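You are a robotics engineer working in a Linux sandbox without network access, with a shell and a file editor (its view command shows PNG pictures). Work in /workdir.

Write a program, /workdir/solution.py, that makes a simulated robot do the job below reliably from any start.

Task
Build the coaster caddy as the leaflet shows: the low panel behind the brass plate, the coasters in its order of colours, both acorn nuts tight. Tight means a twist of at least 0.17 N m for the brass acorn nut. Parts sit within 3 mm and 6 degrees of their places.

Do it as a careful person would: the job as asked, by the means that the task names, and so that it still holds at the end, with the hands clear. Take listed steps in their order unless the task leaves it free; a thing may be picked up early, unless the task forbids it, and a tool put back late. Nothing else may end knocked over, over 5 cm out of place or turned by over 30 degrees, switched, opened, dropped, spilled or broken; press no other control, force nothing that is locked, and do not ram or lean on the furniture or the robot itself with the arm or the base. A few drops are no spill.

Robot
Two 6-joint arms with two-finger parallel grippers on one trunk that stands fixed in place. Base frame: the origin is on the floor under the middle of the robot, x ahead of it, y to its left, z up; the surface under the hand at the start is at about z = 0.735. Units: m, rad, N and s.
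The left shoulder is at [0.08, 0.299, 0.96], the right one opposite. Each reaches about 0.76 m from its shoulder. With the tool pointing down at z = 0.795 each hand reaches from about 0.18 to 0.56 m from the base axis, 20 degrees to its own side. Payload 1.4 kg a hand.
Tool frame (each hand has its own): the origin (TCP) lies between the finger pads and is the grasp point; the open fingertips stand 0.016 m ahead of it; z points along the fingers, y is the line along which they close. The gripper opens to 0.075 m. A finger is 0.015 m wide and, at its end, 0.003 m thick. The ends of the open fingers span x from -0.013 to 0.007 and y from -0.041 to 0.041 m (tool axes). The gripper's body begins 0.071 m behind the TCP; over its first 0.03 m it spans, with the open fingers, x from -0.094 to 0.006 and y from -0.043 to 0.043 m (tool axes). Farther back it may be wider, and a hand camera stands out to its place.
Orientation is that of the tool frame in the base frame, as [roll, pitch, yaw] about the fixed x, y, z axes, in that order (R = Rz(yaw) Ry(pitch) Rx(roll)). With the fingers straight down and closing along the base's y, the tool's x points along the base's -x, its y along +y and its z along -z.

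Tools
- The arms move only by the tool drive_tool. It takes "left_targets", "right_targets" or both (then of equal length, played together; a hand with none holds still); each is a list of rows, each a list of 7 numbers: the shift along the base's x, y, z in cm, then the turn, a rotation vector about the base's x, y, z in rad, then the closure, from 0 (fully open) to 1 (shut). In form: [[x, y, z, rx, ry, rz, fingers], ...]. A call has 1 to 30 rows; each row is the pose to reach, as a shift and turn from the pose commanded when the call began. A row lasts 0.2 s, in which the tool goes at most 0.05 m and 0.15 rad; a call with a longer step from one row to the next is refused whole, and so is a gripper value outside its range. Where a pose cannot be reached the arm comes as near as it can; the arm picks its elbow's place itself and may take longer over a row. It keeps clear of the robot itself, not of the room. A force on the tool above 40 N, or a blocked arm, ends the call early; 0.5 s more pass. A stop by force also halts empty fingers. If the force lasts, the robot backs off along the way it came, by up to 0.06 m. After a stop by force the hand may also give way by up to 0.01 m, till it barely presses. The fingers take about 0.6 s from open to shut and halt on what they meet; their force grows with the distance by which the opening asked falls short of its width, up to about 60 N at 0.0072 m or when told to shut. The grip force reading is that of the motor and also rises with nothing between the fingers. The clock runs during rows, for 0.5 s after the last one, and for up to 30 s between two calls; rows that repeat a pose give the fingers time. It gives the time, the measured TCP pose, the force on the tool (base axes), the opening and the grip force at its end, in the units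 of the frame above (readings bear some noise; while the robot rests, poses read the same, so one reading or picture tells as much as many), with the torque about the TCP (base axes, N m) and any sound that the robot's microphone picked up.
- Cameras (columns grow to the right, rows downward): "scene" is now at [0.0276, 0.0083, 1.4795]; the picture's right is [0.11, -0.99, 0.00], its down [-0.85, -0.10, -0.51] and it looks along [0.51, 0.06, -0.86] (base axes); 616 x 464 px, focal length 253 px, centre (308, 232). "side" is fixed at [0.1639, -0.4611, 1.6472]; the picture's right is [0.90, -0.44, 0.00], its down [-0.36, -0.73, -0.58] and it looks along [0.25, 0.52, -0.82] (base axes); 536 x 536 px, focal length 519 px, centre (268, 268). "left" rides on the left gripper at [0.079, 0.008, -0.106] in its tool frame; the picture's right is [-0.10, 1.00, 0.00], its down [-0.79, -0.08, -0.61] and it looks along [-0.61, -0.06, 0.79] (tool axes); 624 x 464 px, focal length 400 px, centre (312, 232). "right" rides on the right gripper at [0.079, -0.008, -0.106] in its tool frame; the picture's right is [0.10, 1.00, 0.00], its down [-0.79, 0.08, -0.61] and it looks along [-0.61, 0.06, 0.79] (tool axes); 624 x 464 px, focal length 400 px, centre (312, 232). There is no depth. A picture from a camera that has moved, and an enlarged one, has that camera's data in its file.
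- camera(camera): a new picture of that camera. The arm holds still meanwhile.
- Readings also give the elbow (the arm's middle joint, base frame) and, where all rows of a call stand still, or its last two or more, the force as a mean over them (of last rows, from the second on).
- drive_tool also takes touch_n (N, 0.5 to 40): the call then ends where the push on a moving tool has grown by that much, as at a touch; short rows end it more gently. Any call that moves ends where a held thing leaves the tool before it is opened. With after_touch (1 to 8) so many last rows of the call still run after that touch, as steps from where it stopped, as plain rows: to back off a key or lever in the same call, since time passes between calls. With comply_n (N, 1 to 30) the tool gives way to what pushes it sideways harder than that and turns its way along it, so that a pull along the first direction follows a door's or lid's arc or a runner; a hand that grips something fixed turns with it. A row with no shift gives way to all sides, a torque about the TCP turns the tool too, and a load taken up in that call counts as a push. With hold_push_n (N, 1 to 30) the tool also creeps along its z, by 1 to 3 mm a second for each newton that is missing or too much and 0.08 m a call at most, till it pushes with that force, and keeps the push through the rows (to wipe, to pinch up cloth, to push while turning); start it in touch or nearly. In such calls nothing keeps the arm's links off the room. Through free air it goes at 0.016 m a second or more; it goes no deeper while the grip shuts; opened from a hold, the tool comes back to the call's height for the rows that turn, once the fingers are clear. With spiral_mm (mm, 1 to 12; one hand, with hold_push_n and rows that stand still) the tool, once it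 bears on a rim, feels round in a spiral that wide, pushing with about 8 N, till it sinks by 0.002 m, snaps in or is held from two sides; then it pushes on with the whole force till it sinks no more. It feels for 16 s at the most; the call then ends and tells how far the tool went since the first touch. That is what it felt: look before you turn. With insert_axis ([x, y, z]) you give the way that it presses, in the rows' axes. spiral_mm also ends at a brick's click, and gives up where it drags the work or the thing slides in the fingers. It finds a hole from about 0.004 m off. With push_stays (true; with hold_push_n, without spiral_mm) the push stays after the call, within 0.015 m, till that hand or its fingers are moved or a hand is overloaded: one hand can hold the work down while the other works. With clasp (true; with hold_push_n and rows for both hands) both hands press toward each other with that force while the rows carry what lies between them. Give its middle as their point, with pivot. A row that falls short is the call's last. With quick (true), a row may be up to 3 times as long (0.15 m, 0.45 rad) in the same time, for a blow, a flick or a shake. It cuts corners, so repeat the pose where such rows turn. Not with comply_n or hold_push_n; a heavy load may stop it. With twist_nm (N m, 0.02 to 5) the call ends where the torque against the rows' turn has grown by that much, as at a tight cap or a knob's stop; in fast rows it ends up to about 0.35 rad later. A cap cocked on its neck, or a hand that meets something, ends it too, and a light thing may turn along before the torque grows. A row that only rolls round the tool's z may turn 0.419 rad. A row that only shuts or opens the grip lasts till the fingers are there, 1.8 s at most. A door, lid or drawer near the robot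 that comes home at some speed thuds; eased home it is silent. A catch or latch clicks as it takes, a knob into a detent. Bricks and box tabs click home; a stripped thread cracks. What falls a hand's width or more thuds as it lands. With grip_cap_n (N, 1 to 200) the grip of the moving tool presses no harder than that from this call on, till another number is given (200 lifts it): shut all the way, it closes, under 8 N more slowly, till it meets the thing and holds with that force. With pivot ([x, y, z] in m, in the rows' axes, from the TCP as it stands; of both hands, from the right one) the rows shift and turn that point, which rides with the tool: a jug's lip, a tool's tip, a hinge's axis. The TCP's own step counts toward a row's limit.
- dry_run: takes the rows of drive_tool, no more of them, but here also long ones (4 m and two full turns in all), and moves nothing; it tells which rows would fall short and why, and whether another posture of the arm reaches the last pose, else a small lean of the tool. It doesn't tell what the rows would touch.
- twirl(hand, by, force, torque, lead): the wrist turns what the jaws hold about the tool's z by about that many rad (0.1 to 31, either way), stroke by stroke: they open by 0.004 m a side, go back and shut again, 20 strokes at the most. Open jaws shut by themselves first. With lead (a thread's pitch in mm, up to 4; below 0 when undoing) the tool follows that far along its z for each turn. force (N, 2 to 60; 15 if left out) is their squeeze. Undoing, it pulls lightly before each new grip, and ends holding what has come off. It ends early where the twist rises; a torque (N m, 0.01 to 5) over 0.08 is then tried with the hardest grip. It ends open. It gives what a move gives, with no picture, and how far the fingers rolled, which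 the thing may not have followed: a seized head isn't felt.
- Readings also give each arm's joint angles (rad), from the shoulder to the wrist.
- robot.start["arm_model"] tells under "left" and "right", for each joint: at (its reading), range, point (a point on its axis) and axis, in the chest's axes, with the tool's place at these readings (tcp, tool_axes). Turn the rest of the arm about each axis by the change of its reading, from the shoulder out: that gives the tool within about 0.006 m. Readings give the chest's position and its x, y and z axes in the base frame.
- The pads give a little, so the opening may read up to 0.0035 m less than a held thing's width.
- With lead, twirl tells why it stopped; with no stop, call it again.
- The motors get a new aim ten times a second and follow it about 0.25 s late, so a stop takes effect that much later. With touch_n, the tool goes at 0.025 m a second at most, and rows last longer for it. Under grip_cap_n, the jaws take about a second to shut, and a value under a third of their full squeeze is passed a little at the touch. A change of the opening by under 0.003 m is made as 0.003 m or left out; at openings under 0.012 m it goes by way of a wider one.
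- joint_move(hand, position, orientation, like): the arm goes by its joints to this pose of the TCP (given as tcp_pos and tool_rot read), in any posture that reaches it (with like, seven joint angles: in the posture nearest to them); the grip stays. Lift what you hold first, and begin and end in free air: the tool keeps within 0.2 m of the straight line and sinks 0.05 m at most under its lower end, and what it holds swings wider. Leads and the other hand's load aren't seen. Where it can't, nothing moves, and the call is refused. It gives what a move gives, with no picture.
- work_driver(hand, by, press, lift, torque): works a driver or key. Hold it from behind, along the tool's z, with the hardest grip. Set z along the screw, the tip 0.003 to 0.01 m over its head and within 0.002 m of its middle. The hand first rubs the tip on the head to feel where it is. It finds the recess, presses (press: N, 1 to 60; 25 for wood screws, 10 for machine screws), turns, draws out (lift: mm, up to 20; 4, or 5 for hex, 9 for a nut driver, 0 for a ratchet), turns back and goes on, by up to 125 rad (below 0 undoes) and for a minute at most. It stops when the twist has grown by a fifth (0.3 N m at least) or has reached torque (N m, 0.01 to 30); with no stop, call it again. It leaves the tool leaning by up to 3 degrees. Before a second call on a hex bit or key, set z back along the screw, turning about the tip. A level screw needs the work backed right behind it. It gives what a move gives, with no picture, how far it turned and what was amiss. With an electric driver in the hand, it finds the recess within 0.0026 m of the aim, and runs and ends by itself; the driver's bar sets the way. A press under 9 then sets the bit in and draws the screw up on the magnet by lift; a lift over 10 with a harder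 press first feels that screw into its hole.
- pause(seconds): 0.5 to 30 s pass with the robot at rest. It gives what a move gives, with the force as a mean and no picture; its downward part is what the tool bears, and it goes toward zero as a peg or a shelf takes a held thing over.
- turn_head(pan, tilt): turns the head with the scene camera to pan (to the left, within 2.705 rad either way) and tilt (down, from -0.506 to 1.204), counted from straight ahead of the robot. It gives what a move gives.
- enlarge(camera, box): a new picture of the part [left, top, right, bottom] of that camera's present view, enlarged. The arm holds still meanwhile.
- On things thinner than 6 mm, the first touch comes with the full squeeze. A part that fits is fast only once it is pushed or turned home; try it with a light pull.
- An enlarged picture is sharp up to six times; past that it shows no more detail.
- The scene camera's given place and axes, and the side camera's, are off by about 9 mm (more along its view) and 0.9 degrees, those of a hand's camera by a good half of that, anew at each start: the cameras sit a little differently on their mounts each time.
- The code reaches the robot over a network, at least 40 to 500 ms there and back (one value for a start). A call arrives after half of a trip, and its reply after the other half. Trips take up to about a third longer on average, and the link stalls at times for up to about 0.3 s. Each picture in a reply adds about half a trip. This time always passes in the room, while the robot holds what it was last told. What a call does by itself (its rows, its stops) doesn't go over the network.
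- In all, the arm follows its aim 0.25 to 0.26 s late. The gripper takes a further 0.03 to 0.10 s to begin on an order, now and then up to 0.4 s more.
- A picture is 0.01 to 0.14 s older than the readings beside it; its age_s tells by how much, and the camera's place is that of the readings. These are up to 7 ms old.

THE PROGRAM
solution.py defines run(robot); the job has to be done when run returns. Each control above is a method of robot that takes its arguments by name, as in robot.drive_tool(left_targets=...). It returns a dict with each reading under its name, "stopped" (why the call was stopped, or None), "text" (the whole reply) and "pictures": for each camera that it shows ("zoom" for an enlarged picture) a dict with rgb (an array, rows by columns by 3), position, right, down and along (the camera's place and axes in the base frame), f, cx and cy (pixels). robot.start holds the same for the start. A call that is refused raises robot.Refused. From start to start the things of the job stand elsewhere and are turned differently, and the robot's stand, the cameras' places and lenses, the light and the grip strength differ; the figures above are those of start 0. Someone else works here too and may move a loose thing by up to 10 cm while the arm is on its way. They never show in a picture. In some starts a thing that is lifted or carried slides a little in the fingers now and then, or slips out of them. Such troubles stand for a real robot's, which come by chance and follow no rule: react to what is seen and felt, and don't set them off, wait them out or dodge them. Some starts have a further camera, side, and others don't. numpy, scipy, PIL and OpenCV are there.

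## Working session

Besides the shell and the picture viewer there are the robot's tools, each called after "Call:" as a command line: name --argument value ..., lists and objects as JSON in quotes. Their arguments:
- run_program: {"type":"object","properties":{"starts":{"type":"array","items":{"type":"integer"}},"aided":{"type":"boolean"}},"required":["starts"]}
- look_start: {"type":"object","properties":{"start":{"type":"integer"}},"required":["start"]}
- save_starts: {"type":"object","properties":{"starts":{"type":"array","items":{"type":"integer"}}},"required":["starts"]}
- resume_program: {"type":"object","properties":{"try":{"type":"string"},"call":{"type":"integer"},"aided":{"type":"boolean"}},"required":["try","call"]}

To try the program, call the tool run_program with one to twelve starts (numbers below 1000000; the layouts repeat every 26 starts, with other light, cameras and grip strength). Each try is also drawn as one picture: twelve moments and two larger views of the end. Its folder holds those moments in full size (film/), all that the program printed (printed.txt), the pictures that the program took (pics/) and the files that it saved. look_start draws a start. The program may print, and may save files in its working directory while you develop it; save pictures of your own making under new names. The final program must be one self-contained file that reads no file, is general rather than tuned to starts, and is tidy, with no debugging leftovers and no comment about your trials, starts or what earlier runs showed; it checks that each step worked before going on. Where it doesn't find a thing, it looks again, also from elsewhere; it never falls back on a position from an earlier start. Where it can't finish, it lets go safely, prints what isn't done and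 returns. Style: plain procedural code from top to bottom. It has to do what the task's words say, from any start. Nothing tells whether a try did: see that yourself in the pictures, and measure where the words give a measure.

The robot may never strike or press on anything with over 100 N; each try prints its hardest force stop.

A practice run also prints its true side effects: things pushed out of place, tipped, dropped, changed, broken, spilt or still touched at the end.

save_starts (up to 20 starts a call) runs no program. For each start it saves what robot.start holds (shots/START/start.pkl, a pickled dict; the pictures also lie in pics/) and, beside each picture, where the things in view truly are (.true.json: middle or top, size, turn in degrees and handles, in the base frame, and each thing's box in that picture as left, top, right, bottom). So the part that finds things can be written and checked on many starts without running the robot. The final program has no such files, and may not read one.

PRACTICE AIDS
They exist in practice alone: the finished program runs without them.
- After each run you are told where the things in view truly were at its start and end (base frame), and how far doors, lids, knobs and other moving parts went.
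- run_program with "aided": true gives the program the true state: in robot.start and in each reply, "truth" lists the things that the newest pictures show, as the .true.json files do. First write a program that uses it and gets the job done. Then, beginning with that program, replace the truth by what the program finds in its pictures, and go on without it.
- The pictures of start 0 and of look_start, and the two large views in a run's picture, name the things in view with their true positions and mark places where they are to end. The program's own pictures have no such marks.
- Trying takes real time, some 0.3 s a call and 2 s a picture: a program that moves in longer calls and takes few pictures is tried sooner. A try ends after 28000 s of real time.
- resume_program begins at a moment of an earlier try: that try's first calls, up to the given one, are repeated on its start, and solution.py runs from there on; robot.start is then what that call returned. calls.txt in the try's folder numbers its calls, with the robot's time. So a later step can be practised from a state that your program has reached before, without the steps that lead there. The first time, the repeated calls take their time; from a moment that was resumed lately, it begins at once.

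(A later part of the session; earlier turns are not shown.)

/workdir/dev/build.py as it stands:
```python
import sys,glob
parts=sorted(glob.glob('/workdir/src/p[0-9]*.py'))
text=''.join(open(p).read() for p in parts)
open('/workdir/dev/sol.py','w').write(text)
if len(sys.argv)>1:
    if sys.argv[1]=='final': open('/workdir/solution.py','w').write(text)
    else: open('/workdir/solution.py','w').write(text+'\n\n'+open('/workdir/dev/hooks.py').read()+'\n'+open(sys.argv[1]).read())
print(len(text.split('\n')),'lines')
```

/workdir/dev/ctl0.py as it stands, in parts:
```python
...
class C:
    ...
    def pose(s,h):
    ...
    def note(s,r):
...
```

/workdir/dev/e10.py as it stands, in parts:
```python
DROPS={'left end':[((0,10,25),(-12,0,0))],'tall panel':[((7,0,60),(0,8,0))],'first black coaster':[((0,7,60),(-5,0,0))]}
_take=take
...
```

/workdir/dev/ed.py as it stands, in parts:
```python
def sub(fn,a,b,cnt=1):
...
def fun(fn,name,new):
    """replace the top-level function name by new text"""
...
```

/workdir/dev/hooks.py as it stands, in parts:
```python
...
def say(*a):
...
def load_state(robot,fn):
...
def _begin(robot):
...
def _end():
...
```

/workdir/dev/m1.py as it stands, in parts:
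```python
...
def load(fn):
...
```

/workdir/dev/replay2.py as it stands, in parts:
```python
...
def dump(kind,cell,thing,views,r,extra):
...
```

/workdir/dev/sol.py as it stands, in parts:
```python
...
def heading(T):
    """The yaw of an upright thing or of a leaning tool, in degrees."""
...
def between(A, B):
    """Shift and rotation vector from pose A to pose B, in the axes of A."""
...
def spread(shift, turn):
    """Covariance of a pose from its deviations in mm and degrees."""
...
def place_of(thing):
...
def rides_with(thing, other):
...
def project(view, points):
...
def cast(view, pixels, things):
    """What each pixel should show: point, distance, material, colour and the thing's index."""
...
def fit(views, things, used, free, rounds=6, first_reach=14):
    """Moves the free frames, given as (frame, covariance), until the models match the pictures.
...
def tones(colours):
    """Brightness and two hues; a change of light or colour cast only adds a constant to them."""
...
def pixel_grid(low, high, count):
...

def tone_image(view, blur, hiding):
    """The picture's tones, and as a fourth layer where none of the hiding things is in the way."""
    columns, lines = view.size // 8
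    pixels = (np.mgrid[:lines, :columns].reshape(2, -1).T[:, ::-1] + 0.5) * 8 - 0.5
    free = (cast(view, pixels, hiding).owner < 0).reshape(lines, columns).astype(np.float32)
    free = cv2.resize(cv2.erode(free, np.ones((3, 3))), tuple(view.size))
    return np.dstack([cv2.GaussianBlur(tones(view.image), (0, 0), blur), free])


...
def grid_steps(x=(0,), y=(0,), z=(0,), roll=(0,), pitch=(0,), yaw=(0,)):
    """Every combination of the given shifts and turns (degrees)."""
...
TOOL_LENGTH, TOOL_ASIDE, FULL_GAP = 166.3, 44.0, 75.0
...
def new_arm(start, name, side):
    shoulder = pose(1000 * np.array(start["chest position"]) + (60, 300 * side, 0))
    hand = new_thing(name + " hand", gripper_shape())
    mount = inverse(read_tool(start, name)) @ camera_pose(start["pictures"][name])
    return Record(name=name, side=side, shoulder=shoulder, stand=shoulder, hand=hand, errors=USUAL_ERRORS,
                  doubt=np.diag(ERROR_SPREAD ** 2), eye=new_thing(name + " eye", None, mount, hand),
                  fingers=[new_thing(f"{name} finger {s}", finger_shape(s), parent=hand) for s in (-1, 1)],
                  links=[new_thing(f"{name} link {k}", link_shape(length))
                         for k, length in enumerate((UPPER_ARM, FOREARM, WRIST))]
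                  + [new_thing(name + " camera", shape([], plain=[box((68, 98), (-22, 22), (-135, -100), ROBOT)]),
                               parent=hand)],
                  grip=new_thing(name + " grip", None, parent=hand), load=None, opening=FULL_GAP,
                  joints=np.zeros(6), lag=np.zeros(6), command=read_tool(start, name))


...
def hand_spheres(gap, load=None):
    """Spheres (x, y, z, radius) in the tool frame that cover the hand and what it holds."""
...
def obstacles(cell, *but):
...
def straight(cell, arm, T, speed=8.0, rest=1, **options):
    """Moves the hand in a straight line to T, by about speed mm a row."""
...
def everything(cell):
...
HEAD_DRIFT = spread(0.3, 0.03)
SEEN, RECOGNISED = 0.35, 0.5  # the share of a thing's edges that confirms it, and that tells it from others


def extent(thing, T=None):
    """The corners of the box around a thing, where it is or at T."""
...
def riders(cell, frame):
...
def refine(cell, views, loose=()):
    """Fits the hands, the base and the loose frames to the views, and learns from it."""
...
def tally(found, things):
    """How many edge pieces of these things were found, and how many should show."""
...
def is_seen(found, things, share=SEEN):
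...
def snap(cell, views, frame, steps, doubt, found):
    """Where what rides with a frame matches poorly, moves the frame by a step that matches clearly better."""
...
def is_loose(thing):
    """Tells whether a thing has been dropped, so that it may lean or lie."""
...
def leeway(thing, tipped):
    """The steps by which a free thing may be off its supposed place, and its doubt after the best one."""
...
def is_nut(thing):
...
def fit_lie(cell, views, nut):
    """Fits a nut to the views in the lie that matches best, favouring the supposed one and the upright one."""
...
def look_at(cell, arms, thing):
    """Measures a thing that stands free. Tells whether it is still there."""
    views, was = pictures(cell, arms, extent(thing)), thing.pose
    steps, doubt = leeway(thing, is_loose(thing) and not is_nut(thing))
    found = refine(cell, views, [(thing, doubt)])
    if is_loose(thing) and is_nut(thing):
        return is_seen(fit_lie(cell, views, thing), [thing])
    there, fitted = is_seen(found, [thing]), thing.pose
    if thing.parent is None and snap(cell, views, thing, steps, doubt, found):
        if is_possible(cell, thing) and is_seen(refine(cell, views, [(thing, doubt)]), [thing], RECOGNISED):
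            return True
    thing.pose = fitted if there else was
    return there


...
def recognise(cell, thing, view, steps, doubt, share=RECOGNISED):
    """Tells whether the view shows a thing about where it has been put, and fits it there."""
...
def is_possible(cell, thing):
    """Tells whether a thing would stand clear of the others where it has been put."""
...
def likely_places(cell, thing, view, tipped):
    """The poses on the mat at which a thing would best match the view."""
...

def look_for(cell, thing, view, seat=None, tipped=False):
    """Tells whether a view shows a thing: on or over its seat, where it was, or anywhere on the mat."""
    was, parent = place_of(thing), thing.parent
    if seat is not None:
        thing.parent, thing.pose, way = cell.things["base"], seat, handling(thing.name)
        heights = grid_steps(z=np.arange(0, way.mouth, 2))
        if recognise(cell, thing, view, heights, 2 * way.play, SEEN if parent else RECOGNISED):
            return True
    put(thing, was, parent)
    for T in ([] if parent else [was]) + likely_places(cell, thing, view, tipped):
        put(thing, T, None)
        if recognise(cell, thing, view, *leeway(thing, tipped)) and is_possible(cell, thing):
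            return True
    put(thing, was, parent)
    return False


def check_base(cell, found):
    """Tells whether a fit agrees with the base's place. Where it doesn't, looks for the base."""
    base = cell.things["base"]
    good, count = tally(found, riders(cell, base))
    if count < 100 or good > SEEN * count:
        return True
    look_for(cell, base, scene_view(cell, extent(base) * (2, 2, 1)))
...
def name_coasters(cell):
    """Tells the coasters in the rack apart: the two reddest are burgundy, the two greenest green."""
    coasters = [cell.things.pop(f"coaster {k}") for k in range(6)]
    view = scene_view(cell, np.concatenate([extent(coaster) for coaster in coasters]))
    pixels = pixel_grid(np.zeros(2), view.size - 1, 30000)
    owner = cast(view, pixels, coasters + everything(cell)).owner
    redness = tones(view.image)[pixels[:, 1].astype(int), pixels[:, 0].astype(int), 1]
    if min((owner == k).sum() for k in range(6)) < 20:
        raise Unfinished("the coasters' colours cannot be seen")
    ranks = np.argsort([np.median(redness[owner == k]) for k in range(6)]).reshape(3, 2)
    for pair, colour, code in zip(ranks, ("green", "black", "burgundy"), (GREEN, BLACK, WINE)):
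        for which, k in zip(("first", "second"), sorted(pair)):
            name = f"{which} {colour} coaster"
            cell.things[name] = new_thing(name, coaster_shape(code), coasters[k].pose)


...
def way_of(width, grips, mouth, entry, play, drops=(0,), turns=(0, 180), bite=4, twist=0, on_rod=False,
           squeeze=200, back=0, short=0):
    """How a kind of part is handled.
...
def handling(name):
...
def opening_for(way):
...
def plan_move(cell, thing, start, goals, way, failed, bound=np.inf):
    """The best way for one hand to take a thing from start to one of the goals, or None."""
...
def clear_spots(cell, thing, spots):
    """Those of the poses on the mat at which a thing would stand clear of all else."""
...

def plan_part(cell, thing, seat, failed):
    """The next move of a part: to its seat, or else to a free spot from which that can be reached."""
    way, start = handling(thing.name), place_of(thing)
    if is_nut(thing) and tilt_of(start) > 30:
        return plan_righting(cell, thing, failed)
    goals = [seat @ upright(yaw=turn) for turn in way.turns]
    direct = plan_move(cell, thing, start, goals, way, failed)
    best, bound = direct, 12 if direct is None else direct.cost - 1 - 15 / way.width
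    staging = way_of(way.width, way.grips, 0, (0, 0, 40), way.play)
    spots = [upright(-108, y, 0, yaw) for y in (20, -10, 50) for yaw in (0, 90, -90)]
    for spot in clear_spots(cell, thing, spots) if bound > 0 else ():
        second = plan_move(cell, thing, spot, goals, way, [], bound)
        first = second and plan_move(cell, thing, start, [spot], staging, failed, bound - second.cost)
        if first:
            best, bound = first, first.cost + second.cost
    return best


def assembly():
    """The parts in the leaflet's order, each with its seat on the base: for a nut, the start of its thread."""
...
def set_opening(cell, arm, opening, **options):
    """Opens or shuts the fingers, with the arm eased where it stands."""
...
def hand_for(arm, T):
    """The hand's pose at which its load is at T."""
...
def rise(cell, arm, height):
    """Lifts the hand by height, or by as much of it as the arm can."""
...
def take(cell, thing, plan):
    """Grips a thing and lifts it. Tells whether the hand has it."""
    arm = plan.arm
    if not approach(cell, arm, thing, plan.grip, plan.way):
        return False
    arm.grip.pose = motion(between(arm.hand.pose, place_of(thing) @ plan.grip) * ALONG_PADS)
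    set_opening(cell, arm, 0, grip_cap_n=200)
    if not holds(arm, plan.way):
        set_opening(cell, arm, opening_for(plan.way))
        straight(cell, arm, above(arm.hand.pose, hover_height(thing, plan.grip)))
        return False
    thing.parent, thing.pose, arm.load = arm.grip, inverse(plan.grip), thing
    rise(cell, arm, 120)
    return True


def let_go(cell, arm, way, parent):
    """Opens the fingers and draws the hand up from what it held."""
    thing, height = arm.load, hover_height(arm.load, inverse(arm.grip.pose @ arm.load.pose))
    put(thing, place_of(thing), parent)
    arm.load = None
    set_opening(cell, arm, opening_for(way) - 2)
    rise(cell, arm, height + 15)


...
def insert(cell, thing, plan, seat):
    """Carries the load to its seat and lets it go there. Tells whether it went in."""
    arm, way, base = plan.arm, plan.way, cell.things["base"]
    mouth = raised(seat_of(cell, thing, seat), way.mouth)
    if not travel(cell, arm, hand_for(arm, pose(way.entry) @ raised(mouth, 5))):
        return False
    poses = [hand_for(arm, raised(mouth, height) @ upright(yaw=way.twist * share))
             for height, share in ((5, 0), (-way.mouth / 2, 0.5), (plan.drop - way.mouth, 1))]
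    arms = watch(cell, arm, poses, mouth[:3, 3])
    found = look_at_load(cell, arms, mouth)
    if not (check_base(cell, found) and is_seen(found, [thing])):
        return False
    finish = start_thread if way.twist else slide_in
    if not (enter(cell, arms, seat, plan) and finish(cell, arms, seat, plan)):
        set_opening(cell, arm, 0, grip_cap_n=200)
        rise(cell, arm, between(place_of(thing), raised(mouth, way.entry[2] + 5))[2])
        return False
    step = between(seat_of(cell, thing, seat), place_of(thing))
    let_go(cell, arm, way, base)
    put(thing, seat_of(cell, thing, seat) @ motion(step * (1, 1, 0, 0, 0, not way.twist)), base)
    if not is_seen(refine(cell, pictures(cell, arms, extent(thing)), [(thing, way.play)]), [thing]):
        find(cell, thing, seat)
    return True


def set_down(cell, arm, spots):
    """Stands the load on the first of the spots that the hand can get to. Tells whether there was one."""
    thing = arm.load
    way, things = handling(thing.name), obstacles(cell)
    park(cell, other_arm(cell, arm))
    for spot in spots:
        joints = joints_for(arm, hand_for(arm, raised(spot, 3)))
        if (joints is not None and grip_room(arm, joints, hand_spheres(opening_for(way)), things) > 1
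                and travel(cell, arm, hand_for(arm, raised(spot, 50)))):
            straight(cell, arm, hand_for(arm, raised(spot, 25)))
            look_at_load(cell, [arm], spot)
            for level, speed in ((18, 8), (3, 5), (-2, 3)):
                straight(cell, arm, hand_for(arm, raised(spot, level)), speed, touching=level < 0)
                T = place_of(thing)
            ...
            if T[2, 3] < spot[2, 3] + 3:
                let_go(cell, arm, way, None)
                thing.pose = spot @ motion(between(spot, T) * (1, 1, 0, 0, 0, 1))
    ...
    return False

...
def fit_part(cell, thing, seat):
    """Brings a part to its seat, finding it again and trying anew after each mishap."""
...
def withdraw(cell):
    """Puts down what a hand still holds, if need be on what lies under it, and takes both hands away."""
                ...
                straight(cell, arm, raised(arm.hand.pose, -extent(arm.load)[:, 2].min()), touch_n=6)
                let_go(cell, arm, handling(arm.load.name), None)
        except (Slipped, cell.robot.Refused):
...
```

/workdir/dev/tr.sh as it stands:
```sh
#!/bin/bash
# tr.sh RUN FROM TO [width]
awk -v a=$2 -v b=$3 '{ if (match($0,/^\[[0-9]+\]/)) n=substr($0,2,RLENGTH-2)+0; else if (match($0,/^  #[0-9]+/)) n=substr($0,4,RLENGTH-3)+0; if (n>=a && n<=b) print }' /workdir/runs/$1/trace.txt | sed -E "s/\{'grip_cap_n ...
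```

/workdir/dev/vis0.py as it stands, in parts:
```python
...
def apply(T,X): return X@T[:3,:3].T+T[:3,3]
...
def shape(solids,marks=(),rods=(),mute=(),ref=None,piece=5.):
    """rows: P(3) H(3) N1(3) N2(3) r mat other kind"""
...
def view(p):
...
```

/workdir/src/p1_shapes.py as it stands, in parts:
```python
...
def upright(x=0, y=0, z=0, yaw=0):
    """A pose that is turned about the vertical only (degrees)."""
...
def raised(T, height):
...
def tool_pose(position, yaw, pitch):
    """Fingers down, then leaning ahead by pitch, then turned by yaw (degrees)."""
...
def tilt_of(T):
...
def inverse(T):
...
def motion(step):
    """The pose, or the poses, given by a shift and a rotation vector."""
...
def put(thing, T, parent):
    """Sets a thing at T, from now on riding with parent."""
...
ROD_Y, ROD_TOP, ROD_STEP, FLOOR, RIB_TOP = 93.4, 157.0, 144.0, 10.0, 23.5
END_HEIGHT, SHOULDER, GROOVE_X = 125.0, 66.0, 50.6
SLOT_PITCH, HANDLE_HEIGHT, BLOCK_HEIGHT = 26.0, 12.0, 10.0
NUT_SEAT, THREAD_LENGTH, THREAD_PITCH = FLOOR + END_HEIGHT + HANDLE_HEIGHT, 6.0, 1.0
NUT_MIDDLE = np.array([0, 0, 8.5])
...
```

```bash
cd /workdir/dev; export OMP_NUM_THREADS=1; cp -r ../src ../old/src025; python3 build.py final; for d in /tmp/looks/* /tmp/finds/*; do echo $d $(ls $d | wc -l); done
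cat > t17.py <<'E'
import sol as S
from sol import *
import pickle,glob,sys,time
np.set_printoptions(precision=1,suppress=True,linewidth=200)
def colour_share(cell, thing, view, gap=0.5):
    things, corners = everything(cell), project(view, extent(thing)).clip(0, view.size - 1)
    def misfit(pixels, things):
        hits = cast(view, pixels, things)
        return hits, tones(view.image[pixels[:, 1].astype(int), pixels[:, 0].astype(int)]) - tones(hits.colour)
    hits, error = misfit(pixel_grid(np.zeros(2), view.size - 1, 1000), things)
    cast_ = np.median(error[hits.owner >= 0], axis=0)
    if np.ptp(corners,axis=0).min()<2: return 0,0
    pixels = pixel_grid(corners.min(0), corners.max(0), 1000)
    (front, a), (behind, b) = misfit(pixels, things), misfit(pixels, [t for t in things if not rides_with(t, thing)])
    telling = (np.linalg.norm(a - b, axis=1) > gap) & (behind.owner >= 0)
    closer = np.linalg.norm(a - cast_, axis=1) < np.linalg.norm(b - cast_, axis=1)
    return telling.sum(), closer[telling].sum()/max(telling.sum(),1)
if __name__=='__main__':
  res={}
  for d in sorted(glob.glob('/tmp/looks/01[5-9]*'))+['/tmp/looks/022_start105']:
    fs=sorted(glob.glob(d+'/l*.pkl'))
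    for f in fs[:4]+fs[4::9]:
        try: cell,views,loose,_,_=pickle.load(open(f,'rb'))
        except Exception as e: print(f,e);continue
        for t in cell.things.values(): t.dropped=getattr(t,'dropped',False)
        found=refine(cell,views)
        for v in views:
            fo=fit([v],everything(cell),list(cell.things.values()),[(cell.things['base'],spread(.01,.01))],rounds=2)
            for t in cell.things.values():
                if t.name!='board' and is_seen(fo,[t],.6):
                    n,s=colour_share(cell,t,v);k=t.name.split()[-1]+('' if t.parent is None else ' seated')
                    res.setdefault(k,[]).append((round(s,2),int(n),f[11:-4],v.eye.name,t.name,fo.count[t.name]))
  for k,r in res.items():
    r.sort();print(k,len(r),np.percentile([x[0] for x in r],[1,5,25,50]));print('   ',r[:4])
E
time python3 t17.py
```

```text
1920 lines
/tmp/looks/009_start2 0
/tmp/looks/010_start0 0
/tmp/looks/010_start24 0
/tmp/looks/015_start0 129
/tmp/looks/015_start17 154
/tmp/looks/015_start2 94
/tmp/looks/015_start24 102
/tmp/looks/015_start4 191
/tmp/looks/015_start5 122
/tmp/looks/016_start62 20
/tmp/looks/019_start89 118
/tmp/looks/022_start105 35
/tmp/finds/022_start103 168
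/tmp/looks/015_start0/log.pkl too many values to unpack (expected 5)
base 50 [0.9 0.9 0.9 1. ]
    [(np.float64(0.93), 67, '015_start5/l0040', 'head', 'base', 30), (np.float64(0.93), 149, '015_start2/l0040', 'head', 'base', 55), (np.float64(0.93), 439, '015_start2/l0035', 'head', 'base', 213), (np.float64(0.94), 128, '015_start24/l0194', 'right eye', 'base', 15)]
end 94 [0.9 0.9 0.9 1. ]
    [(np.float64(0.87), 548, '015_start2/l0040', 'right eye', 'left end', 40), (np.float64(0.89), 489, '015_start24/l0040', 'right eye', 'left end', 50), (np.float64(0.89), 524, '015_start4/l0041', 'right eye', 'left end', 42), (np.float64(0.9), 301, '015_start5/l0034', 'head', 'right end', 14)]
panel 19 [0.5 0.7 0.8 0.9]
    [(np.float64(0.46), 210, '015_start4/l0214', 'right eye', 'tall panel', 35), (np.float64(0.78), 802, '015_start0/l0037', 'head', 'low panel', 35), (np.float64(0.81), 790, '015_start0/l0035', 'head', 'low panel', 34), (np.float64(0.82), 821, '022_start105/l0035', 'head', 'low panel', 35)]
handle 41 [0.9 0.9 1.  1. ]
    [(np.float64(0.89), 798, '015_start0/l0041', 'head', 'handle', 42), (np.float64(0.91), 882, '015_start4/l0041', 'head', 'handle', 45), (np.float64(0.92), 949, '019_start89/l0035', 'head', 'handle', 169), (np.float64(0.92), 949, '019_start89/l0037', 'head', 'handle', 169)]
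coaster 69 [0.2 0.4 0.7 0.7]
    [(np.float64(0.0), 0, '015_start4/l0214', 'right eye', 'second green coaster', 14), (np.float64(0.34), 492, '016_start62/l0036', 'head', 'first burgundy coaster', 15), (np.float64(0.36), 602, '015_start2/l0254', 'left eye', 'first burgundy coaster', 45), (np.float64(0.36), 612, '015_start5/l0268', 'left eye', 'first burgundy coaster', 53)]
nut 28 [0.8 0.8 0.8 0.9]
    [(np.float64(0.79), 398, '015_start4/l0730', 'right eye', 'left nut', 34), (np.float64(0.8), 397, '015_start4/l0685', 'right eye', 'left nut', 33), (np.float64(0.83), 509, '015_start17/l0036', 'head', 'right nut', 29), (np.float64(0.83), 542, '022_start105/l0038', 'head', 'right nut', 28)]
coaster seated 1 [0.8 0.8 0.8 0.8]
    [(np.float64(0.76), 262, '015_start0/l0445', 'right eye', 'second black coaster', 19)]
panel seated 3 [0.8 0.8 0.9 0.9]
    [(np.float64(0.84), 849, '019_start89/l0477', 'head', 'low panel', 20), (np.float64(0.9), 515, '015_start24/l0194', 'head', 'low panel', 15), (np.float64(0.91), 717, '015_start17/l0273', 'left eye', 'tall panel', 33)]
handle seated 5 [1. 1. 1. 1.]
    [(np.float64(0.97), 221, '015_start4/l0730', 'right eye', 'handle', 41), (np.float64(0.98), 218, '015_start4/l0685', 'right eye', 'handle', 42), (np.float64(0.98), 334, '015_start17/l0580', 'right eye', 'handle', 53), (np.float64(0.98), 345, '015_start17/l0535', 'right eye', 'handle', 53)]
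nut seated 3 [0.9 0.9 0.9 1. ]
    [(np.float64(0.92), 218, '015_start17/l0580', 'right eye', 'right nut', 40), (np.float64(0.96), 349, '015_start4/l0730', 'right eye', 'right nut', 27), (np.float64(0.97), 352, '015_start4/l0685', 'right eye', 'right nut', 26)]
end seated 10 [0.8 0.8 0.9 1. ]
    [(np.float64(0.82), 212, '015_start4/l0214', 'head', 'left end', 27), (np.float64(0.88), 238, '019_start89/l0168', 'head', 'left end', 54), (np.float64(0.92), 406, '015_start5/l0268', 'left eye', 'left end', 32), (np.float64(0.93), 264, '019_start89/l0168', 'head', 'right end', 89)]
real	0m20.330s
user	0m18.608s
sys	0m0.665s
```

```bash
cd /workdir/dev; export OMP_NUM_THREADS=1
cat > t18.py <<'E'
from t17 import *
import copy
part=int(sys.argv[1]);t0=time.time()
files=[f for d in sorted(glob.glob('/tmp/looks/01[5-9]*'))+['/tmp/looks/022_start105'] for f in sorted(glob.glob(d+'/l[0-9]*.pkl'))[:40]]
rnd=np.random.default_rng(part);out=[]
while time.time()-t0<500:
    f=files[rnd.integers(len(files))]
    cell,views,loose,_,_=pickle.load(open(f,'rb'))
    if any(a.load for a in cell.arms) or 'left nut' not in cell.things: continue
    for t in cell.things.values(): t.dropped=False
    refine(cell,views);v=views[rnd.integers(len(views))]
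    name=['left end','right end','tall panel','low panel','handle','left nut','first black coaster','second green coaster'][rnd.integers(8)]
    th=cell.things[name]
    if th.parent is not None: continue
    true=th.pose;tipped=bool(rnd.integers(2)) and not is_nut(th)
    for T in likely_places(cell,th,v,tipped):
        put(th,T,None)
        if recognise(cell,th,v,*leeway(th,tipped)) and is_possible(cell,th):
            mid=(th.shape.low+th.shape.high)/2;off=np.linalg.norm(apply(th.pose,mid)-apply(true,mid))
            fo=fit([v],everything(cell),[th],[(th,spread(.01,.01))],rounds=2)
            r=(name,tipped,f[11:-4],v.eye.name,round(off),round(tilt_of(th.pose)),fo.count[name],round(float(fo.share[name]),2),[(int(n),round(float(s),2)) for n,s in (colour_share(cell,th,v,g) for g in (.5,1.))])
            out.append((r,f,views.index(v) if False else [i for i,x in enumerate(views) if x is v][0],th.pose))
            print('PHANTOM' if off>8 else 'true   ',*r,flush=True)
pickle.dump(out,open(f'/tmp/ph{part}.pkl','wb'))
E
python3 t18.py 0 > /tmp/p0.txt 2>&1 & python3 t18.py 1 > /tmp/p1.txt 2>&1; wait; cat /tmp/p0.txt /tmp/p1.txt | grep -c true; cat /tmp/p0.txt /tmp/p1.txt | grep -v '^true' | sort | uniq | head -90
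```

```text
36
PHANTOM first black coaster True 015_start0/l0133 head 80 17 17 0.82 [(384, 0.71), (384, 0.71)]
PHANTOM first black coaster True 015_start4/l0245 head 26 7 21 0.81 [(451, 0.22), (301, 0.16)]
PHANTOM handle False 015_start2/l0202 head 477 0 63 0.54 [(676, 0.21), (663, 0.21)]
PHANTOM handle False 015_start2/l0202 head 481 0 48 0.4 [(691, 0.22), (676, 0.21)]
PHANTOM handle False 015_start2/l0202 head 504 0 65 0.54 [(812, 0.38), (703, 0.31)]
PHANTOM handle False 015_start2/l0202 head 505 0 52 0.42 [(793, 0.34), (694, 0.27)]
PHANTOM handle False 015_start24/l0037 head 22 0 169 0.55 [(908, 0.83), (851, 0.82)]
PHANTOM handle True 015_start0/l0096 head 102 97 69 0.61 [(911, 0.09), (846, 0.07)]
PHANTOM handle True 015_start0/l0096 head 114 8 96 0.52 [(967, 0.05), (943, 0.05)]
PHANTOM handle True 015_start0/l0096 head 140 8 116 0.52 [(950, 0.09), (922, 0.1)]
PHANTOM handle True 015_start0/l0096 head 350 96 86 0.59 [(876, 0.08), (813, 0.07)]
PHANTOM handle True 015_start0/l0096 head 373 96 78 0.58 [(877, 0.07), (806, 0.08)]
PHANTOM handle True 015_start0/l0096 head 95 8 79 0.52 [(961, 0.05), (907, 0.05)]
PHANTOM handle True 015_start24/l0283 right eye 469 15 79 0.53 [(346, 0.07), (184, 0.03)]
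PHANTOM handle True 015_start24/l0283 right eye 487 15 79 0.54 [(349, 0.07), (181, 0.01)]
PHANTOM handle True 015_start24/l0283 right eye 505 15 73 0.55 [(326, 0.07), (184, 0.03)]
PHANTOM handle True 022_start105/l0038 head 9 2 162 0.77 [(943, 0.96), (902, 0.96)]
PHANTOM handle True 022_start105/l0086 head 11 98 138 0.66 [(861, 0.78), (837, 0.77)]
PHANTOM left end True 022_start105/l0085 head 42 38 123 0.84 [(463, 0.96), (445, 0.96)]
PHANTOM left nut False 015_start5/l0037 head 326 0 28 1.0 [(509, 0.87), (509, 0.87)]
PHANTOM low panel True 022_start105/l0087 head 11 29 89 0.71 [(820, 0.53), (820, 0.53)]
PHANTOM low panel True 022_start105/l0087 head 18 18 132 0.58 [(918, 0.57), (540, 0.62)]
PHANTOM low panel True 022_start105/l0087 head 18 30 89 0.61 [(837, 0.49), (836, 0.5)]
PHANTOM low panel True 022_start105/l0087 head 37 30 88 0.51 [(830, 0.45), (829, 0.45)]
PHANTOM low panel True 022_start105/l0087 head 49 30 89 0.56 [(822, 0.4), (792, 0.41)]
PHANTOM second green coaster False 015_start2/l0171 right eye 29 0 36 0.58 [(16, 0.88), (16, 0.88)]
PHANTOM second green coaster True 015_start24/l0211 right eye 340 44 19 0.58 [(0, 0.0), (0, 0.0)]
PHANTOM tall panel False 015_start5/l0155 right eye 10 9 42 0.93 [(197, 0.55), (196, 0.55)]
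PHANTOM tall panel False 022_start105/l0087 head 66 3 114 0.7 [(390, 0.27), (194, 0.12)]
PHANTOM tall panel False 022_start105/l0087 head 68 3 114 0.61 [(389, 0.31), (194, 0.13)]
PHANTOM tall panel False 022_start105/l0087 head 71 3 113 0.59 [(503, 0.2), (284, 0.08)]
PHANTOM tall panel False 022_start105/l0087 head 75 3 106 0.54 [(467, 0.27), (273, 0.11)]
```

```bash
cd /workdir/dev; export OMP_NUM_THREADS=1
cat > /tmp/ed1.py <<'E'
import sys;sys.path.insert(0,'/workdir/dev')
from ed import *
sub('p2','''def tone_image(view, blur, hiding):''','''def tones_at(view, pixels):
    return tones(view.image[pixels[:, 1].astype(int), pixels[:, 0].astype(int)])


def tone_errors(view, pixels, things):
    """How these pixels differ from the tones that the things would give them; nan where they show none."""
    hits = cast(view, pixels, things)
    return np.where(hits.owner[:, None] >= 0, tones_at(view, pixels) - tones(hits.colour), np.nan)


def tone_image(view, blur, hiding):''')
sub('p5','''    redness = tones(view.image)[pixels[:, 1].astype(int), pixels[:, 0].astype(int), 1]
''','''    redness = tones_at(view, pixels)[:, 1]
''')
fun('p5','recognise','''
def match(cell, thing, view, steps, doubt):
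    """Fits a thing to a view, starting from where it has been put."""
    own = riders(cell, thing)
    found = fit([view], everything(cell), own, [(thing, doubt)])
    if snap(cell, [view], thing, steps, doubt, found):
        found = fit([view], everything(cell), own, [(thing, doubt)])
    if is_loose(thing) and is_nut(thing) and is_seen(found, own):
        found = fit_lie(cell, [view], thing)
    return found


def shows_colours(cell, thing, view):
    """Tells whether the part of a view that a thing should cover looks more like it than like what is behind it."""
    things, corners = everything(cell), project(view, extent(thing)).clip(0, view.size - 2)
    light = np.nanmedian(tone_errors(view, pixel_grid(np.zeros(2), view.size - 1, 1000), things), axis=0)
    pixels = pixel_grid(corners.min(0), corners.max(0) + 1, 1000)
    front, behind = [tone_errors(view, pixels, some) - light
                     for some in (things, [t for t in things if not rides_with(t, thing)])]
    telling = np.linalg.norm(front - behind, axis=1) > 1
    against = np.linalg.norm(front[telling], axis=1) > np.linalg.norm(behind[telling], axis=1)
    return against.sum() < 0.35 * len(against) + 10
''')
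fun('p5','look_for','''
def look_for(cell, thing, view, seat=None, tipped=False):
    """Tells whether a view shows a thing: on or over its seat, where it was, or anywhere on the mat."""
    own, was, parent, trials = riders(cell, thing), place_of(thing), thing.parent, []
    if seat is not None:
        thing.parent, thing.pose, way = cell.things["base"], seat, handling(thing.name)
        heights = grid_steps(z=np.arange(0, way.mouth, 2))
        if is_seen(match(cell, thing, view, heights, 2 * way.play), own, SEEN if parent else RECOGNISED):
            return True
    put(thing, was, parent)
    for T in ([] if parent else [was]) + likely_places(cell, thing, view, tipped):
        put(thing, T, None)
        found = match(cell, thing, view, *leeway(thing, tipped))
        if is_seen(found, own, RECOGNISED) and is_possible(cell, thing) and shows_colours(cell, thing, view):
            if is_seen(found, own, CERTAIN):
                return True
            trials.append((tally(found, own)[0], thing.pose))
    if trials:
        put(thing, max(trials, key=lambda trial: trial[0])[1], None)
    else:
        put(thing, was, parent)
    return bool(trials)
''')
sub('p5','''SEEN, RECOGNISED = 0.35, 0.5  # the share of a thing's edges that confirms it, and that tells it from others
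''','''
# The share of a thing's edges that confirms it where it is expected, that tells it from others, that ends a search.
SEEN, RECOGNISED, CERTAIN = 0.35, 0.5, 0.8
''')
sub('p5','''    there, fitted = is_seen(found, [thing]), thing.pose''','''    there, fitted = is_seen(found, [thing], RECOGNISED if is_loose(thing) else SEEN), thing.pose''')
E
python3 /tmp/ed1.py; python3 build.py; python3 lint.py; grep -n recognise sol.py hooks.py
cat > t19.py <<'E'
import sol as S
from sol import *
import pickle,glob,sys,time
np.set_printoptions(precision=1,suppress=True,linewidth=200)
def d(t): return f'mid {apply(place_of(t),(t.shape.low+t.shape.high)/2)} rot {np.degrees(between(np.eye(4),place_of(t))[3:])}'
for f in sorted(glob.glob('/tmp/finds/022_start103/before*')):
    cell,name,views,_,a=pickle.load(open(f,'rb'));th=cell.things[name];t=time.time()
    for x in cell.things.values(): x.dropped=getattr(x,'dropped',False)
    r=look_for(cell,th,views[0],*a);print(f[-14:],name,r,d(th),round(time.time()-t))
for n in sorted(int(f[-8:-4]) for f in glob.glob('/tmp/looks/022_start105/l[0-9]*'))[-9:]:
  for tipped in (False,True):
    cell,views,loose,_,_=pickle.load(open(f'/tmp/looks/022_start105/l{n:04d}.pkl','rb'))
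    th=cell.things['left end'];refine(cell,views);t=time.time()
    r=look_for(cell,th,views[0],assembly()[th.name],tipped);print(n,tipped,r,d(th),round(time.time()-t),flush=True)
E
timeout 560 python3 t19.py
```

```text
1950 lines
unused top ['run']
likeness shadows ['match']
fields never read set()
long lines []
fore0032_1.pkl right nut False mid [  0.   -0.  -90.2] rot [0. 0. 0.] 1
fore0033_3.pkl right nut True mid [  49.9 -310.     9.8] rot [-0. -0. -0.] 0
fore0034_5.pkl left nut False mid [  0.   -0.  -90.2] rot [0. 0. 0.] 1
fore0035_7.pkl left nut True mid [  -5.3 -292.9    9.8] rot [-0.  0. -0.] 0
ore0210_10.pkl base True mid [-0.5  0.1 78.5] rot [-0.1  0.  -0. ] 4
ore0599_26.pkl right nut True mid [ 143.  -335.8    9.8] rot [ 0.  0. -0.] 0
38 False True mid [  29.9 -170.4   62.5] rot [-0.1 -0.  -0.2] 3
38 True True mid [  29.9 -170.3   62.6] rot [-0.  -0.1 -0. ] 26
85 False False mid [  30.  -170.3   62.5] rot [0. 0. 0.] 4
85 True True mid [  53.2 -135.7   58.5] rot [-36.4   9.2  -3.2] 24
86 False False mid [  30.  -170.3   62.5] rot [0. 0. 0.] 4
86 True True mid [  47.9 -134.9   66. ] rot [-36.1   9.2  -2.8] 27
87 False False mid [  30.  -170.3   62.5] rot [0. 0. 0.] 5
87 True False mid [  30.  -170.3   62.5] rot [0. 0. 0.] 32
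89 False False mid [  30.  -170.3   62.5] rot [0. 0. 0.] 7
89 True False mid [  30.  -170.3   62.5] rot [0. 0. 0.] 53
91 False False mid [  30.  -170.3   62.5] rot [0. 0. 0.] 6
91 True True mid [  53.7 -137.3   59.2] rot [-36.1   2.3  -1.5] 48
93 False False mid [  30.  -170.3   62.5] rot [0. 0. 0.] 7
93 True True mid [  50.1 -134.7   62.8] rot [-37.2   9.8  -3.3] 52
97 False False mid [  30.  -170.3   62.5] rot [0. 0. 0.] 6
97 True True mid [  50.6 -131.9   68.7] rot [-36.2   2.3  -1.5] 52
99 False False mid [  30.  -170.3   62.5] rot [0. 0. 0.] 4
99 True False mid [  30.  -170.3   62.5] rot [0. 0. 0.] 27
```

```bash
cd /workdir/dev; export OMP_NUM_THREADS=1
python3 - <<'E'
import sys;sys.path.insert(0,'/workdir/dev')
from ed import *
sub('p5','def match(cell','def fit_guess(cell')
sub('p5','is_seen(match(cell','is_seen(fit_guess(cell')
sub('p5','found = match(cell','found = fit_guess(cell')
E
cat > e10.py <<'E'
DROPS={'left end':[((0,12,22),(-16,0,0))],'tall panel':[((7,0,60),(0,8,0))]}
_take=take
def take(cell,thing,plan):
    origin=place_of(thing)
    r=_take(cell,thing,plan)
    if r and DROPS.get(thing.name):
        shift,turn=DROPS[thing.name].pop(0);arm=plan.arm
        T=pose(shift)@origin@motion(np.r_[0,0,0,np.radians(turn)])
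        straight(cell,arm,hand_for(arm,raised(T,30)));straight(cell,arm,hand_for(arm,T))
        arm.load=None;set_opening(cell,arm,plan.way.width+30);rise(cell,arm,100);set_opening(cell,arm,0)
        note('DROPPED',thing.name)
        raise Slipped
    return r
def run(robot):
    robot=_begin(robot)
    _pk.dump(robot.start,open('start.pkl','wb'))
    cell=load_state(robot,'/workdir/runs/022_start105/state_0072_right_end.pkl');seats=assembly()
    for name in ('left end','tall panel'):
        try: fit_part(cell,cell.things[name],seats[name])
        except Unfinished as e:
            say(name,e);withdraw(cell)
    _end()
E
python3 build.py e10.py; python3 lint.py; ls ../runs/022_start105/*.pkl
```

```text
1950 lines
unused top ['run']
fields never read set()
long lines []
../runs/022_start105/log.pkl
../runs/022_start105/start.pkl
../runs/022_start105/state_0038_ready.pkl
../runs/022_start105/state_0072_right_end.pkl
```

Call:
resume_program --try "022_start105" --call 72

```text
start 105: the program ran to its end; ended at 404 s after 59 calls; force stops 0; side effects: none; picture: runs/026_start105/film.png
truly, at the start (base frame, m): walnut caddy end middle [0.48, -0.113, 0.806], turned 90.0 degrees; walnut caddy end middle [0.48, -0.183, 0.806], turned 90.0 degrees; tall leather panel middle [0.405, 0.302, 0.776], turned -90.0 degrees; low leather panel middle [0.35, 0.302, 0.762], turned -90.0 degrees; small burgundy coaster middle [0.49, 0.281, 0.789], turned -90.0 degrees; small green coaster middle [0.49, 0.392, 0.789], turned -90.0 degrees; small black coaster middle [0.49, 0.207, 0.789], turned -90.0 degrees; small black coaster middle [0.49, 0.318, 0.789], turned -90.0 degrees; small green coaster middle [0.49, 0.244, 0.789], turned -90.0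 degrees; small burgundy coaster middle [0.49, 0.355, 0.789], turned -90.0 degrees; caddy handle middle [0.36, -0.153, 0.76], turned -90.0 degrees; brass acorn nut middle [0.439, -0.239, 0.754], turned 111.0 degrees; brass acorn nut middle [0.5, -0.253, 0.754], turned -90.0 degrees; brass letter h type middle [0.52, 0.478, 0.754], turned 0.0 degrees; brass letter y type middle [0.52, 0.538, 0.754], turned 87.0 degrees; brass star type middle [0.52, 0.597, 0.754], turned -86.0 degrees
truly, at the end (base frame, m): walnut caddy end middle [0.509, -0.135, 0.766], turned 26.0 degrees; walnut caddy end middle [0.448, -0.037, 0.816], turned 90.0 degrees; tall leather panel middle [0.435, 0.301, 0.776], turned -90.0 degrees; low leather panel middle [0.35, 0.302, 0.762], turned -90.0 degrees; small burgundy coaster middle [0.49, 0.281, 0.789], turned -90.0 degrees; small green coaster middle [0.49, 0.392, 0.789], turned -90.0 degrees; small black coaster middle [0.49, 0.207, 0.789], turned -90.0 degrees; small black coaster middle [0.49, 0.318, 0.789], turned -90.0 degrees; small green coaster middle [0.491, 0.244, 0.789], turned -90.0 degrees; small burgundy coaster middle [0.49, 0.355, 0.789], turned -90.0 degrees; caddy handle middle [0.36, -0.153, 0.76], turned -90.0 degrees; brass acorn nut middle [0.439, -0.239, 0.754], turned 111.0 degrees; brass acorn nut middle [0.5, -0.253, 0.754], turned -90.0 degrees; brass letter h type middle [0.52, 0.478, 0.754], turned 0.0 degrees; brass letter y type middle [0.52, 0.538, 0.754], turned 87.0 degrees; brass star type middle [0.52, 0.597, 0.754], turned -86.0 degrees
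left end no hand can take the left end to its place
tall panel no hand can take the tall panel to its place
```

```bash
cd /workdir; dev/tr.sh 026_start105 72 280 170 | grep -E 'PLAN|TAKE|LOOK_FOR|DROPPED|SNAP|INSERT|failed' | head -60; ls runs/026_start105
```

```text
[72] PLAN left end r at [0. 0. 86.] yaw -0 pitch 30 goal [-108. -10. 0.] 90 cost 0.46 drop 0
[84] SNAP left end [40.91 -170.54 -0.01 -0.06 -0.03 -0.8 ]
[84] LOOK_FOR left end True [40.9 -170.33 -0.01 -0.01 -0.04 -0.57] None
[84] PLAN left end r at [0. 0. 86.] yaw -0 pitch 40 goal [-108. -10. 0.] 90 cost 0.50 drop 0
[91] TAKE left end True
[96] DROPPED left end
[99] LOOK_FOR left end False [40.9 -170.33 -0.01 -0.01 -0.04 -0.57] None
[100] LOOK_FOR left end False [40.9 -170.33 -0.01 -0.01 -0.04 -0.57] None
[101] SNAP left end [56.22 161.43 -0. 0.11 0.04 20.89]
[101] LOOK_FOR left end False [40.9 -170.33 -0.01 -0.01 -0.04 -0.57] None
[103] SNAP left end [9.45 -63.2 -0.01 0.01 -0.05 -35.77]
[103] LOOK_FOR left end False [40.9 -170.33 -0.01 -0.01 -0.04 -0.57] None
[105] LOOK_FOR left end False [40.9 -170.33 -0.01 -0.01 -0.04 -0.57] None
[107] LOOK_FOR left end False [40.9 -170.33 -0.01 -0.01 -0.04 -0.57] None
[111] LOOK_FOR left end False [40.9 -170.33 -0.01 -0.01 -0.04 -0.57] None
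[111] travel failed left [-102.35 -231.44 197.17]
[113] SNAP left end [4.7 -113.67 -0.01 -0.04 -0.03 35.43]
[113] LOOK_FOR left end False [40.9 -170.33 -0.01 -0.01 -0.04 -0.57] None
[115] SNAP left end [51.63 -159.96 -0.96 42.02 -14.65 -29.88]
[115] SNAP left end [4.35 -17.52 16.34 51. -13.37 -36.04]
[115] SNAP left end [63.98 -128.19 14.26 72.87 -8.54 -8.67]
[115] LOOK_FOR left end False [40.9 -170.33 -0.01 -0.01 -0.04 -0.57] None
[116] SNAP left end [58.89 -129.1 21.25 88.65 -0.2 0.02]
[116] LOOK_FOR left end True [57.62 -128.73 23.11 88.87 0.04 -0. ] None
[116] PLAN left end NONE
[116] PLAN tall panel l at [0. 0. 44.] yaw -90 pitch 30 goal [50. -0. 10.] -0 cost 0.76 drop 0
[123] TAKE tall panel True
[128] DROPPED tall panel
[131] SNAP tall panel [-27.85 241.41 -0.77 0.1 11.57 -1.46]
[131] SNAP tall panel [-22.13 244.23 0.09 -0.09 12.83 -0.1 ]
[131] SNAP tall panel [-22.2 228.02 0.42 -0.03 11.41 0.03]
[131] LOOK_FOR tall panel True [-22.14 244.18 0.08 -0.16 12.84 -0.13] None
[131] PLAN tall panel NONE
calls.txt
film
film.png
log.pkl
o_0076.jpg
o_0084.jpg
o_0087.jpg
o_0099.jpg
o_0100.jpg
o_0101.jpg
o_0103.jpg
o_0105.jpg
o_0107.jpg
o_0111.jpg
o_0113.jpg
o_0115.jpg
o_0116.jpg
o_0119.jpg
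o_0131.jpg
pics
printed.txt
solution.py
start.pkl
trace.txt
```

View /workdir/runs/026_start105/film.png

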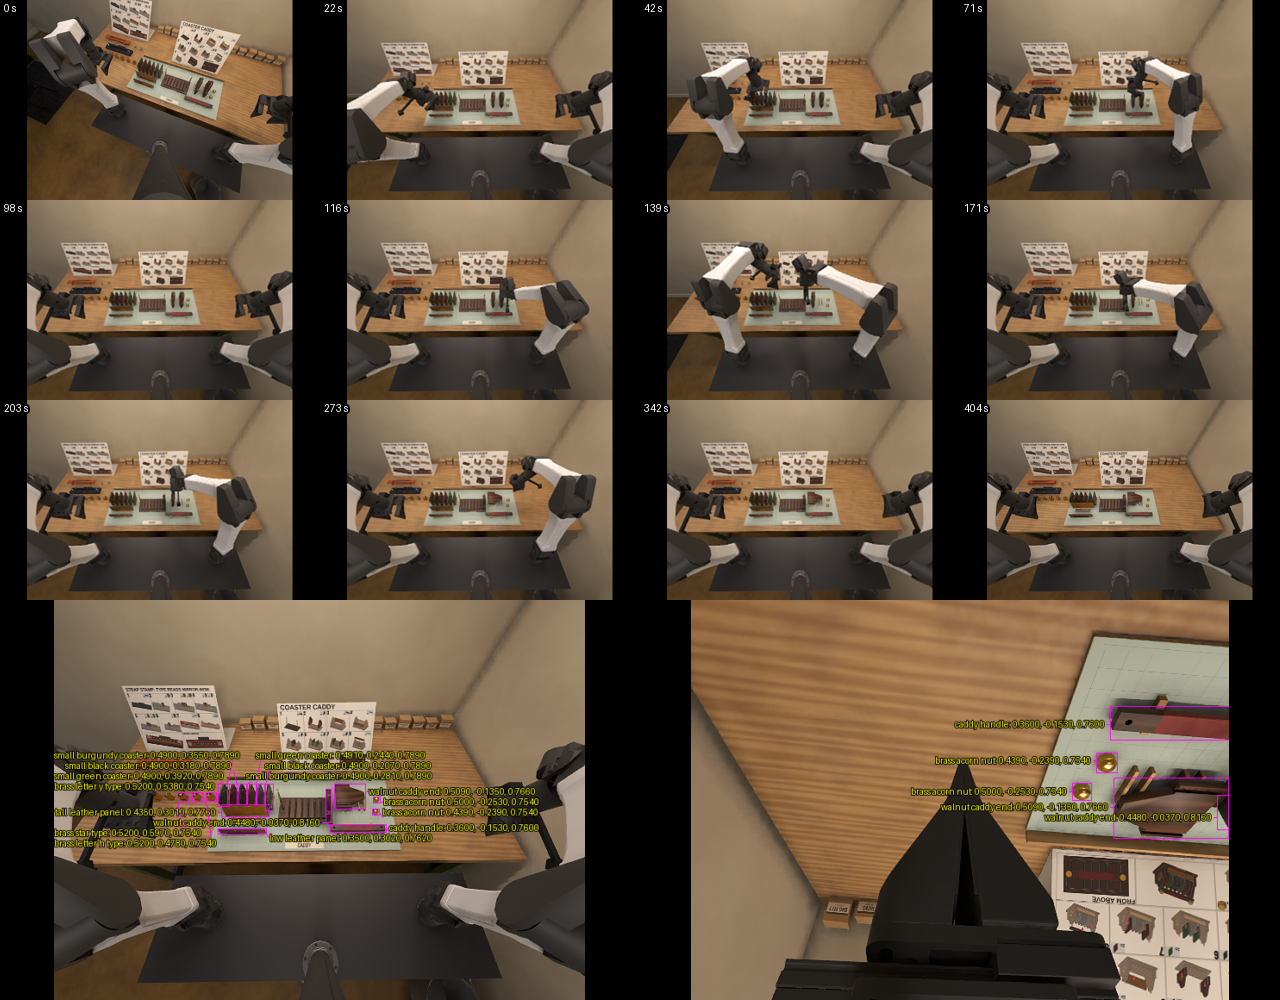

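```bash
cd /workdir/dev; export OMP_NUM_THREADS=1
cat > /tmp/ed2.py <<'E'
import sys;sys.path.insert(0,'/workdir/dev')
from ed import *
sub('p6','''def plan_part(cell, thing, seat, failed):''','''def plan_raising(cell, end, failed):
    """The move that takes a fallen end by the edges of its tapered top and stands it on an open spot.

    The fingers lean so that their slanted edges lie across the wood, which keeps it from swivelling.
    """
    grips = [(tool_pose((0, 0, TAPER_LEVEL), yaw, pitch) @ pose((13.4, 0, -7.2)) @ pose((-0.73 * out, 0, -0.68 * out)),
              out / 10 + abs(pitch + 48) / 10) for yaw in (-90, 90) for pitch in (-58, -48, -38) for out in (3, 8, 13)]
    spots = [upright(x, y, 0, yaw) for x, y in ((-108, 20), (-108, -40), (115, -200), (30, -205), (-30, -305))
             for yaw in range(0, 360, 30)]
    way = way_of(TAPER_WIDTH, grips, 0, (0, 0, 50), handling(end.name).play)
    return plan_move(cell, end, end.pose, clear_spots(cell, end, spots), way, failed)


def plan_part(cell, thing, seat, failed):''')
sub('p6','''            best, bound = first, first.cost + second.cost
    return best
''','''            best, bound = first, first.cost + second.cost
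    if best is None and thing.name.endswith("end") and tilt_of(start) > 15:
        return plan_raising(cell, thing, failed)
    return best
''')
sub('p1','''END_HEIGHT, SHOULDER, GROOVE_X = 125.0, 66.0, 50.6
''','''END_HEIGHT, SHOULDER, GROOVE_X = 125.0, 66.0, 50.6
TAPER_LEVEL, TAPER_WIDTH = 95.0, 60.0
''')
sub('p7','''    thing.parent, thing.pose, arm.load = arm.grip, inverse(plan.grip), thing
''','''    thing.parent, thing.pose, arm.load, arm.way = arm.grip, inverse(plan.grip), thing, plan.way
''')
sub('p7','def let_go(cell, arm, way, parent):','def let_go(cell, arm, parent):')
sub('p7','set_opening(cell, arm, opening_for(way) - 2)','set_opening(cell, arm, opening_for(arm.way) - 2)')
sub('p7','let_go(cell, arm, way, base)','let_go(cell, arm, base)')
sub('p7','let_go(cell, arm, way, None)','let_go(cell, arm, None)')
sub('p8','let_go(cell, arm, handling(arm.load.name), None)','let_go(cell, arm, None)')
sub('p7','''    thing = arm.load
    way, things = handling(thing.name), obstacles(cell)
''','''    thing, things = arm.load, obstacles(cell)
''')
sub('p7','hand_spheres(opening_for(way)), things) > 1','hand_spheres(opening_for(arm.way)), things) > 1')
sub('p3','''load=None, opening=FULL_GAP,''','''load=None, way=None, opening=FULL_GAP,''')
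E
python3 /tmp/ed2.py; python3 build.py; python3 lint.py
sed -i 's#s.start=pickle.load(open(D+./start.pkl.,.rb.)) if#s.start=pickle.load(open(D+"/start.pkl","rb")) if#' replay2.py
timeout 500 python3 replay2.py 026_start105 2>&1 | tail -n 3; ls /tmp/finds/026_start105
```

```text
1965 lines
unused top ['run']
fields never read set()
long lines []
left end no hand can take the left end to its place
tall panel no hand can take the tall panel to its place
after0084_3.pkl
after0099_6.pkl
after0100_8.pkl
after0101_10.pkl
after0103_12.pkl
after0105_14.pkl
after0107_16.pkl
after0111_18.pkl
after0113_20.pkl
after0115_22.pkl
after0116_24.pkl
after0131_27.pkl
at0076_1.pkl
at0087_4.pkl
at0119_25.pkl
before0084_2.pkl
before0099_5.pkl
before0100_7.pkl
before0101_9.pkl
before0103_11.pkl
before0105_13.pkl
before0107_15.pkl
before0111_17.pkl
before0113_19.pkl
before0115_21.pkl
before0116_23.pkl
before0131_26.pkl
log.pkl
o_0076.jpg
o_0084.jpg
o_0087.jpg
o_0099.jpg
o_0100.jpg
o_0101.jpg
o_0103.jpg
o_0105.jpg
o_0107.jpg
o_0111.jpg
o_0113.jpg
o_0115.jpg
o_0116.jpg
o_0119.jpg
o_0131.jpg
start.pkl
trace.txt
```

```bash
cd /workdir/dev; export OMP_NUM_THREADS=1
cat > t20.py <<'E'
from sol import *
import pickle,glob,sys,time
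np.set_printoptions(precision=1,suppress=True,linewidth=200)
cell,name,views,_,a=pickle.load(open('/tmp/finds/026_start105/after0116_24.pkl','rb'));th=cell.things[name]
pickle.dump(cell,open('/workdir/dev/state_0116_lying.pkl','wb'))
def show(tag):
    t=time.time();p=plan_part(cell,th,place_of(cell.things['base'])@assembly()[th.name],[])
    print(tag,p and (p.arm.name,p.grip[:3,3],round(heading(p.grip)),round(180-tilt_of(p.grip)),p.goal[:3,3],round(heading(p.goal)),round(p.cost,2),p.way.width),round(time.time()-t),flush=True)
show('real')
# other lies: on the rails or on the mat, top to either side
for x,y,z,yaw,roll in [(30,-190,21.5,0,90),(30,-250,21.5,0,90),(30,-220,21.5,0,-90),(30,-255,8,0,90),(40,-240,21.5,20,90),(40,-240,21.5,-20,-90),(-100,60,8,0,90),(-100,-60,8,0,-90),(110,-200,8,90,90),(-60,-300,8,90,90)]:
    th.pose=upright(x,y,z,yaw)@motion(np.radians([0,0,0,roll,0,0]));show((x,y,z,yaw,roll))
E
python3 t20.py
```

```text
real ('right', array([  0. ,   9.3, 108.6]), 90, 48, array([  30., -205.,    0.]), 180, np.float64(2.38), 60.0) 2
(30, -190, 21.5, 0, 90) None 2
(30, -250, 21.5, 0, 90) ('right', array([  0. ,  -0.6, 109.5]), 90, 48, array([  30., -205.,    0.]), 180, np.float64(1.04), 60.0) 2
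(30, -220, 21.5, 0, -90) None 3
(30, -255, 8, 0, 90) ('right', array([  0. ,   9.3, 108.6]), 90, 48, array([  30., -205.,    0.]), 180, np.float64(2.06), 60.0) 2
(40, -240, 21.5, 20, 90) None 2
(40, -240, 21.5, -20, -90) None 2
(-100, 60, 8, 0, 90) None 2
(-100, -60, 8, 0, -90) None 2
(110, -200, 8, 90, 90) None 1
(-60, -300, 8, 90, 90) None 2
```

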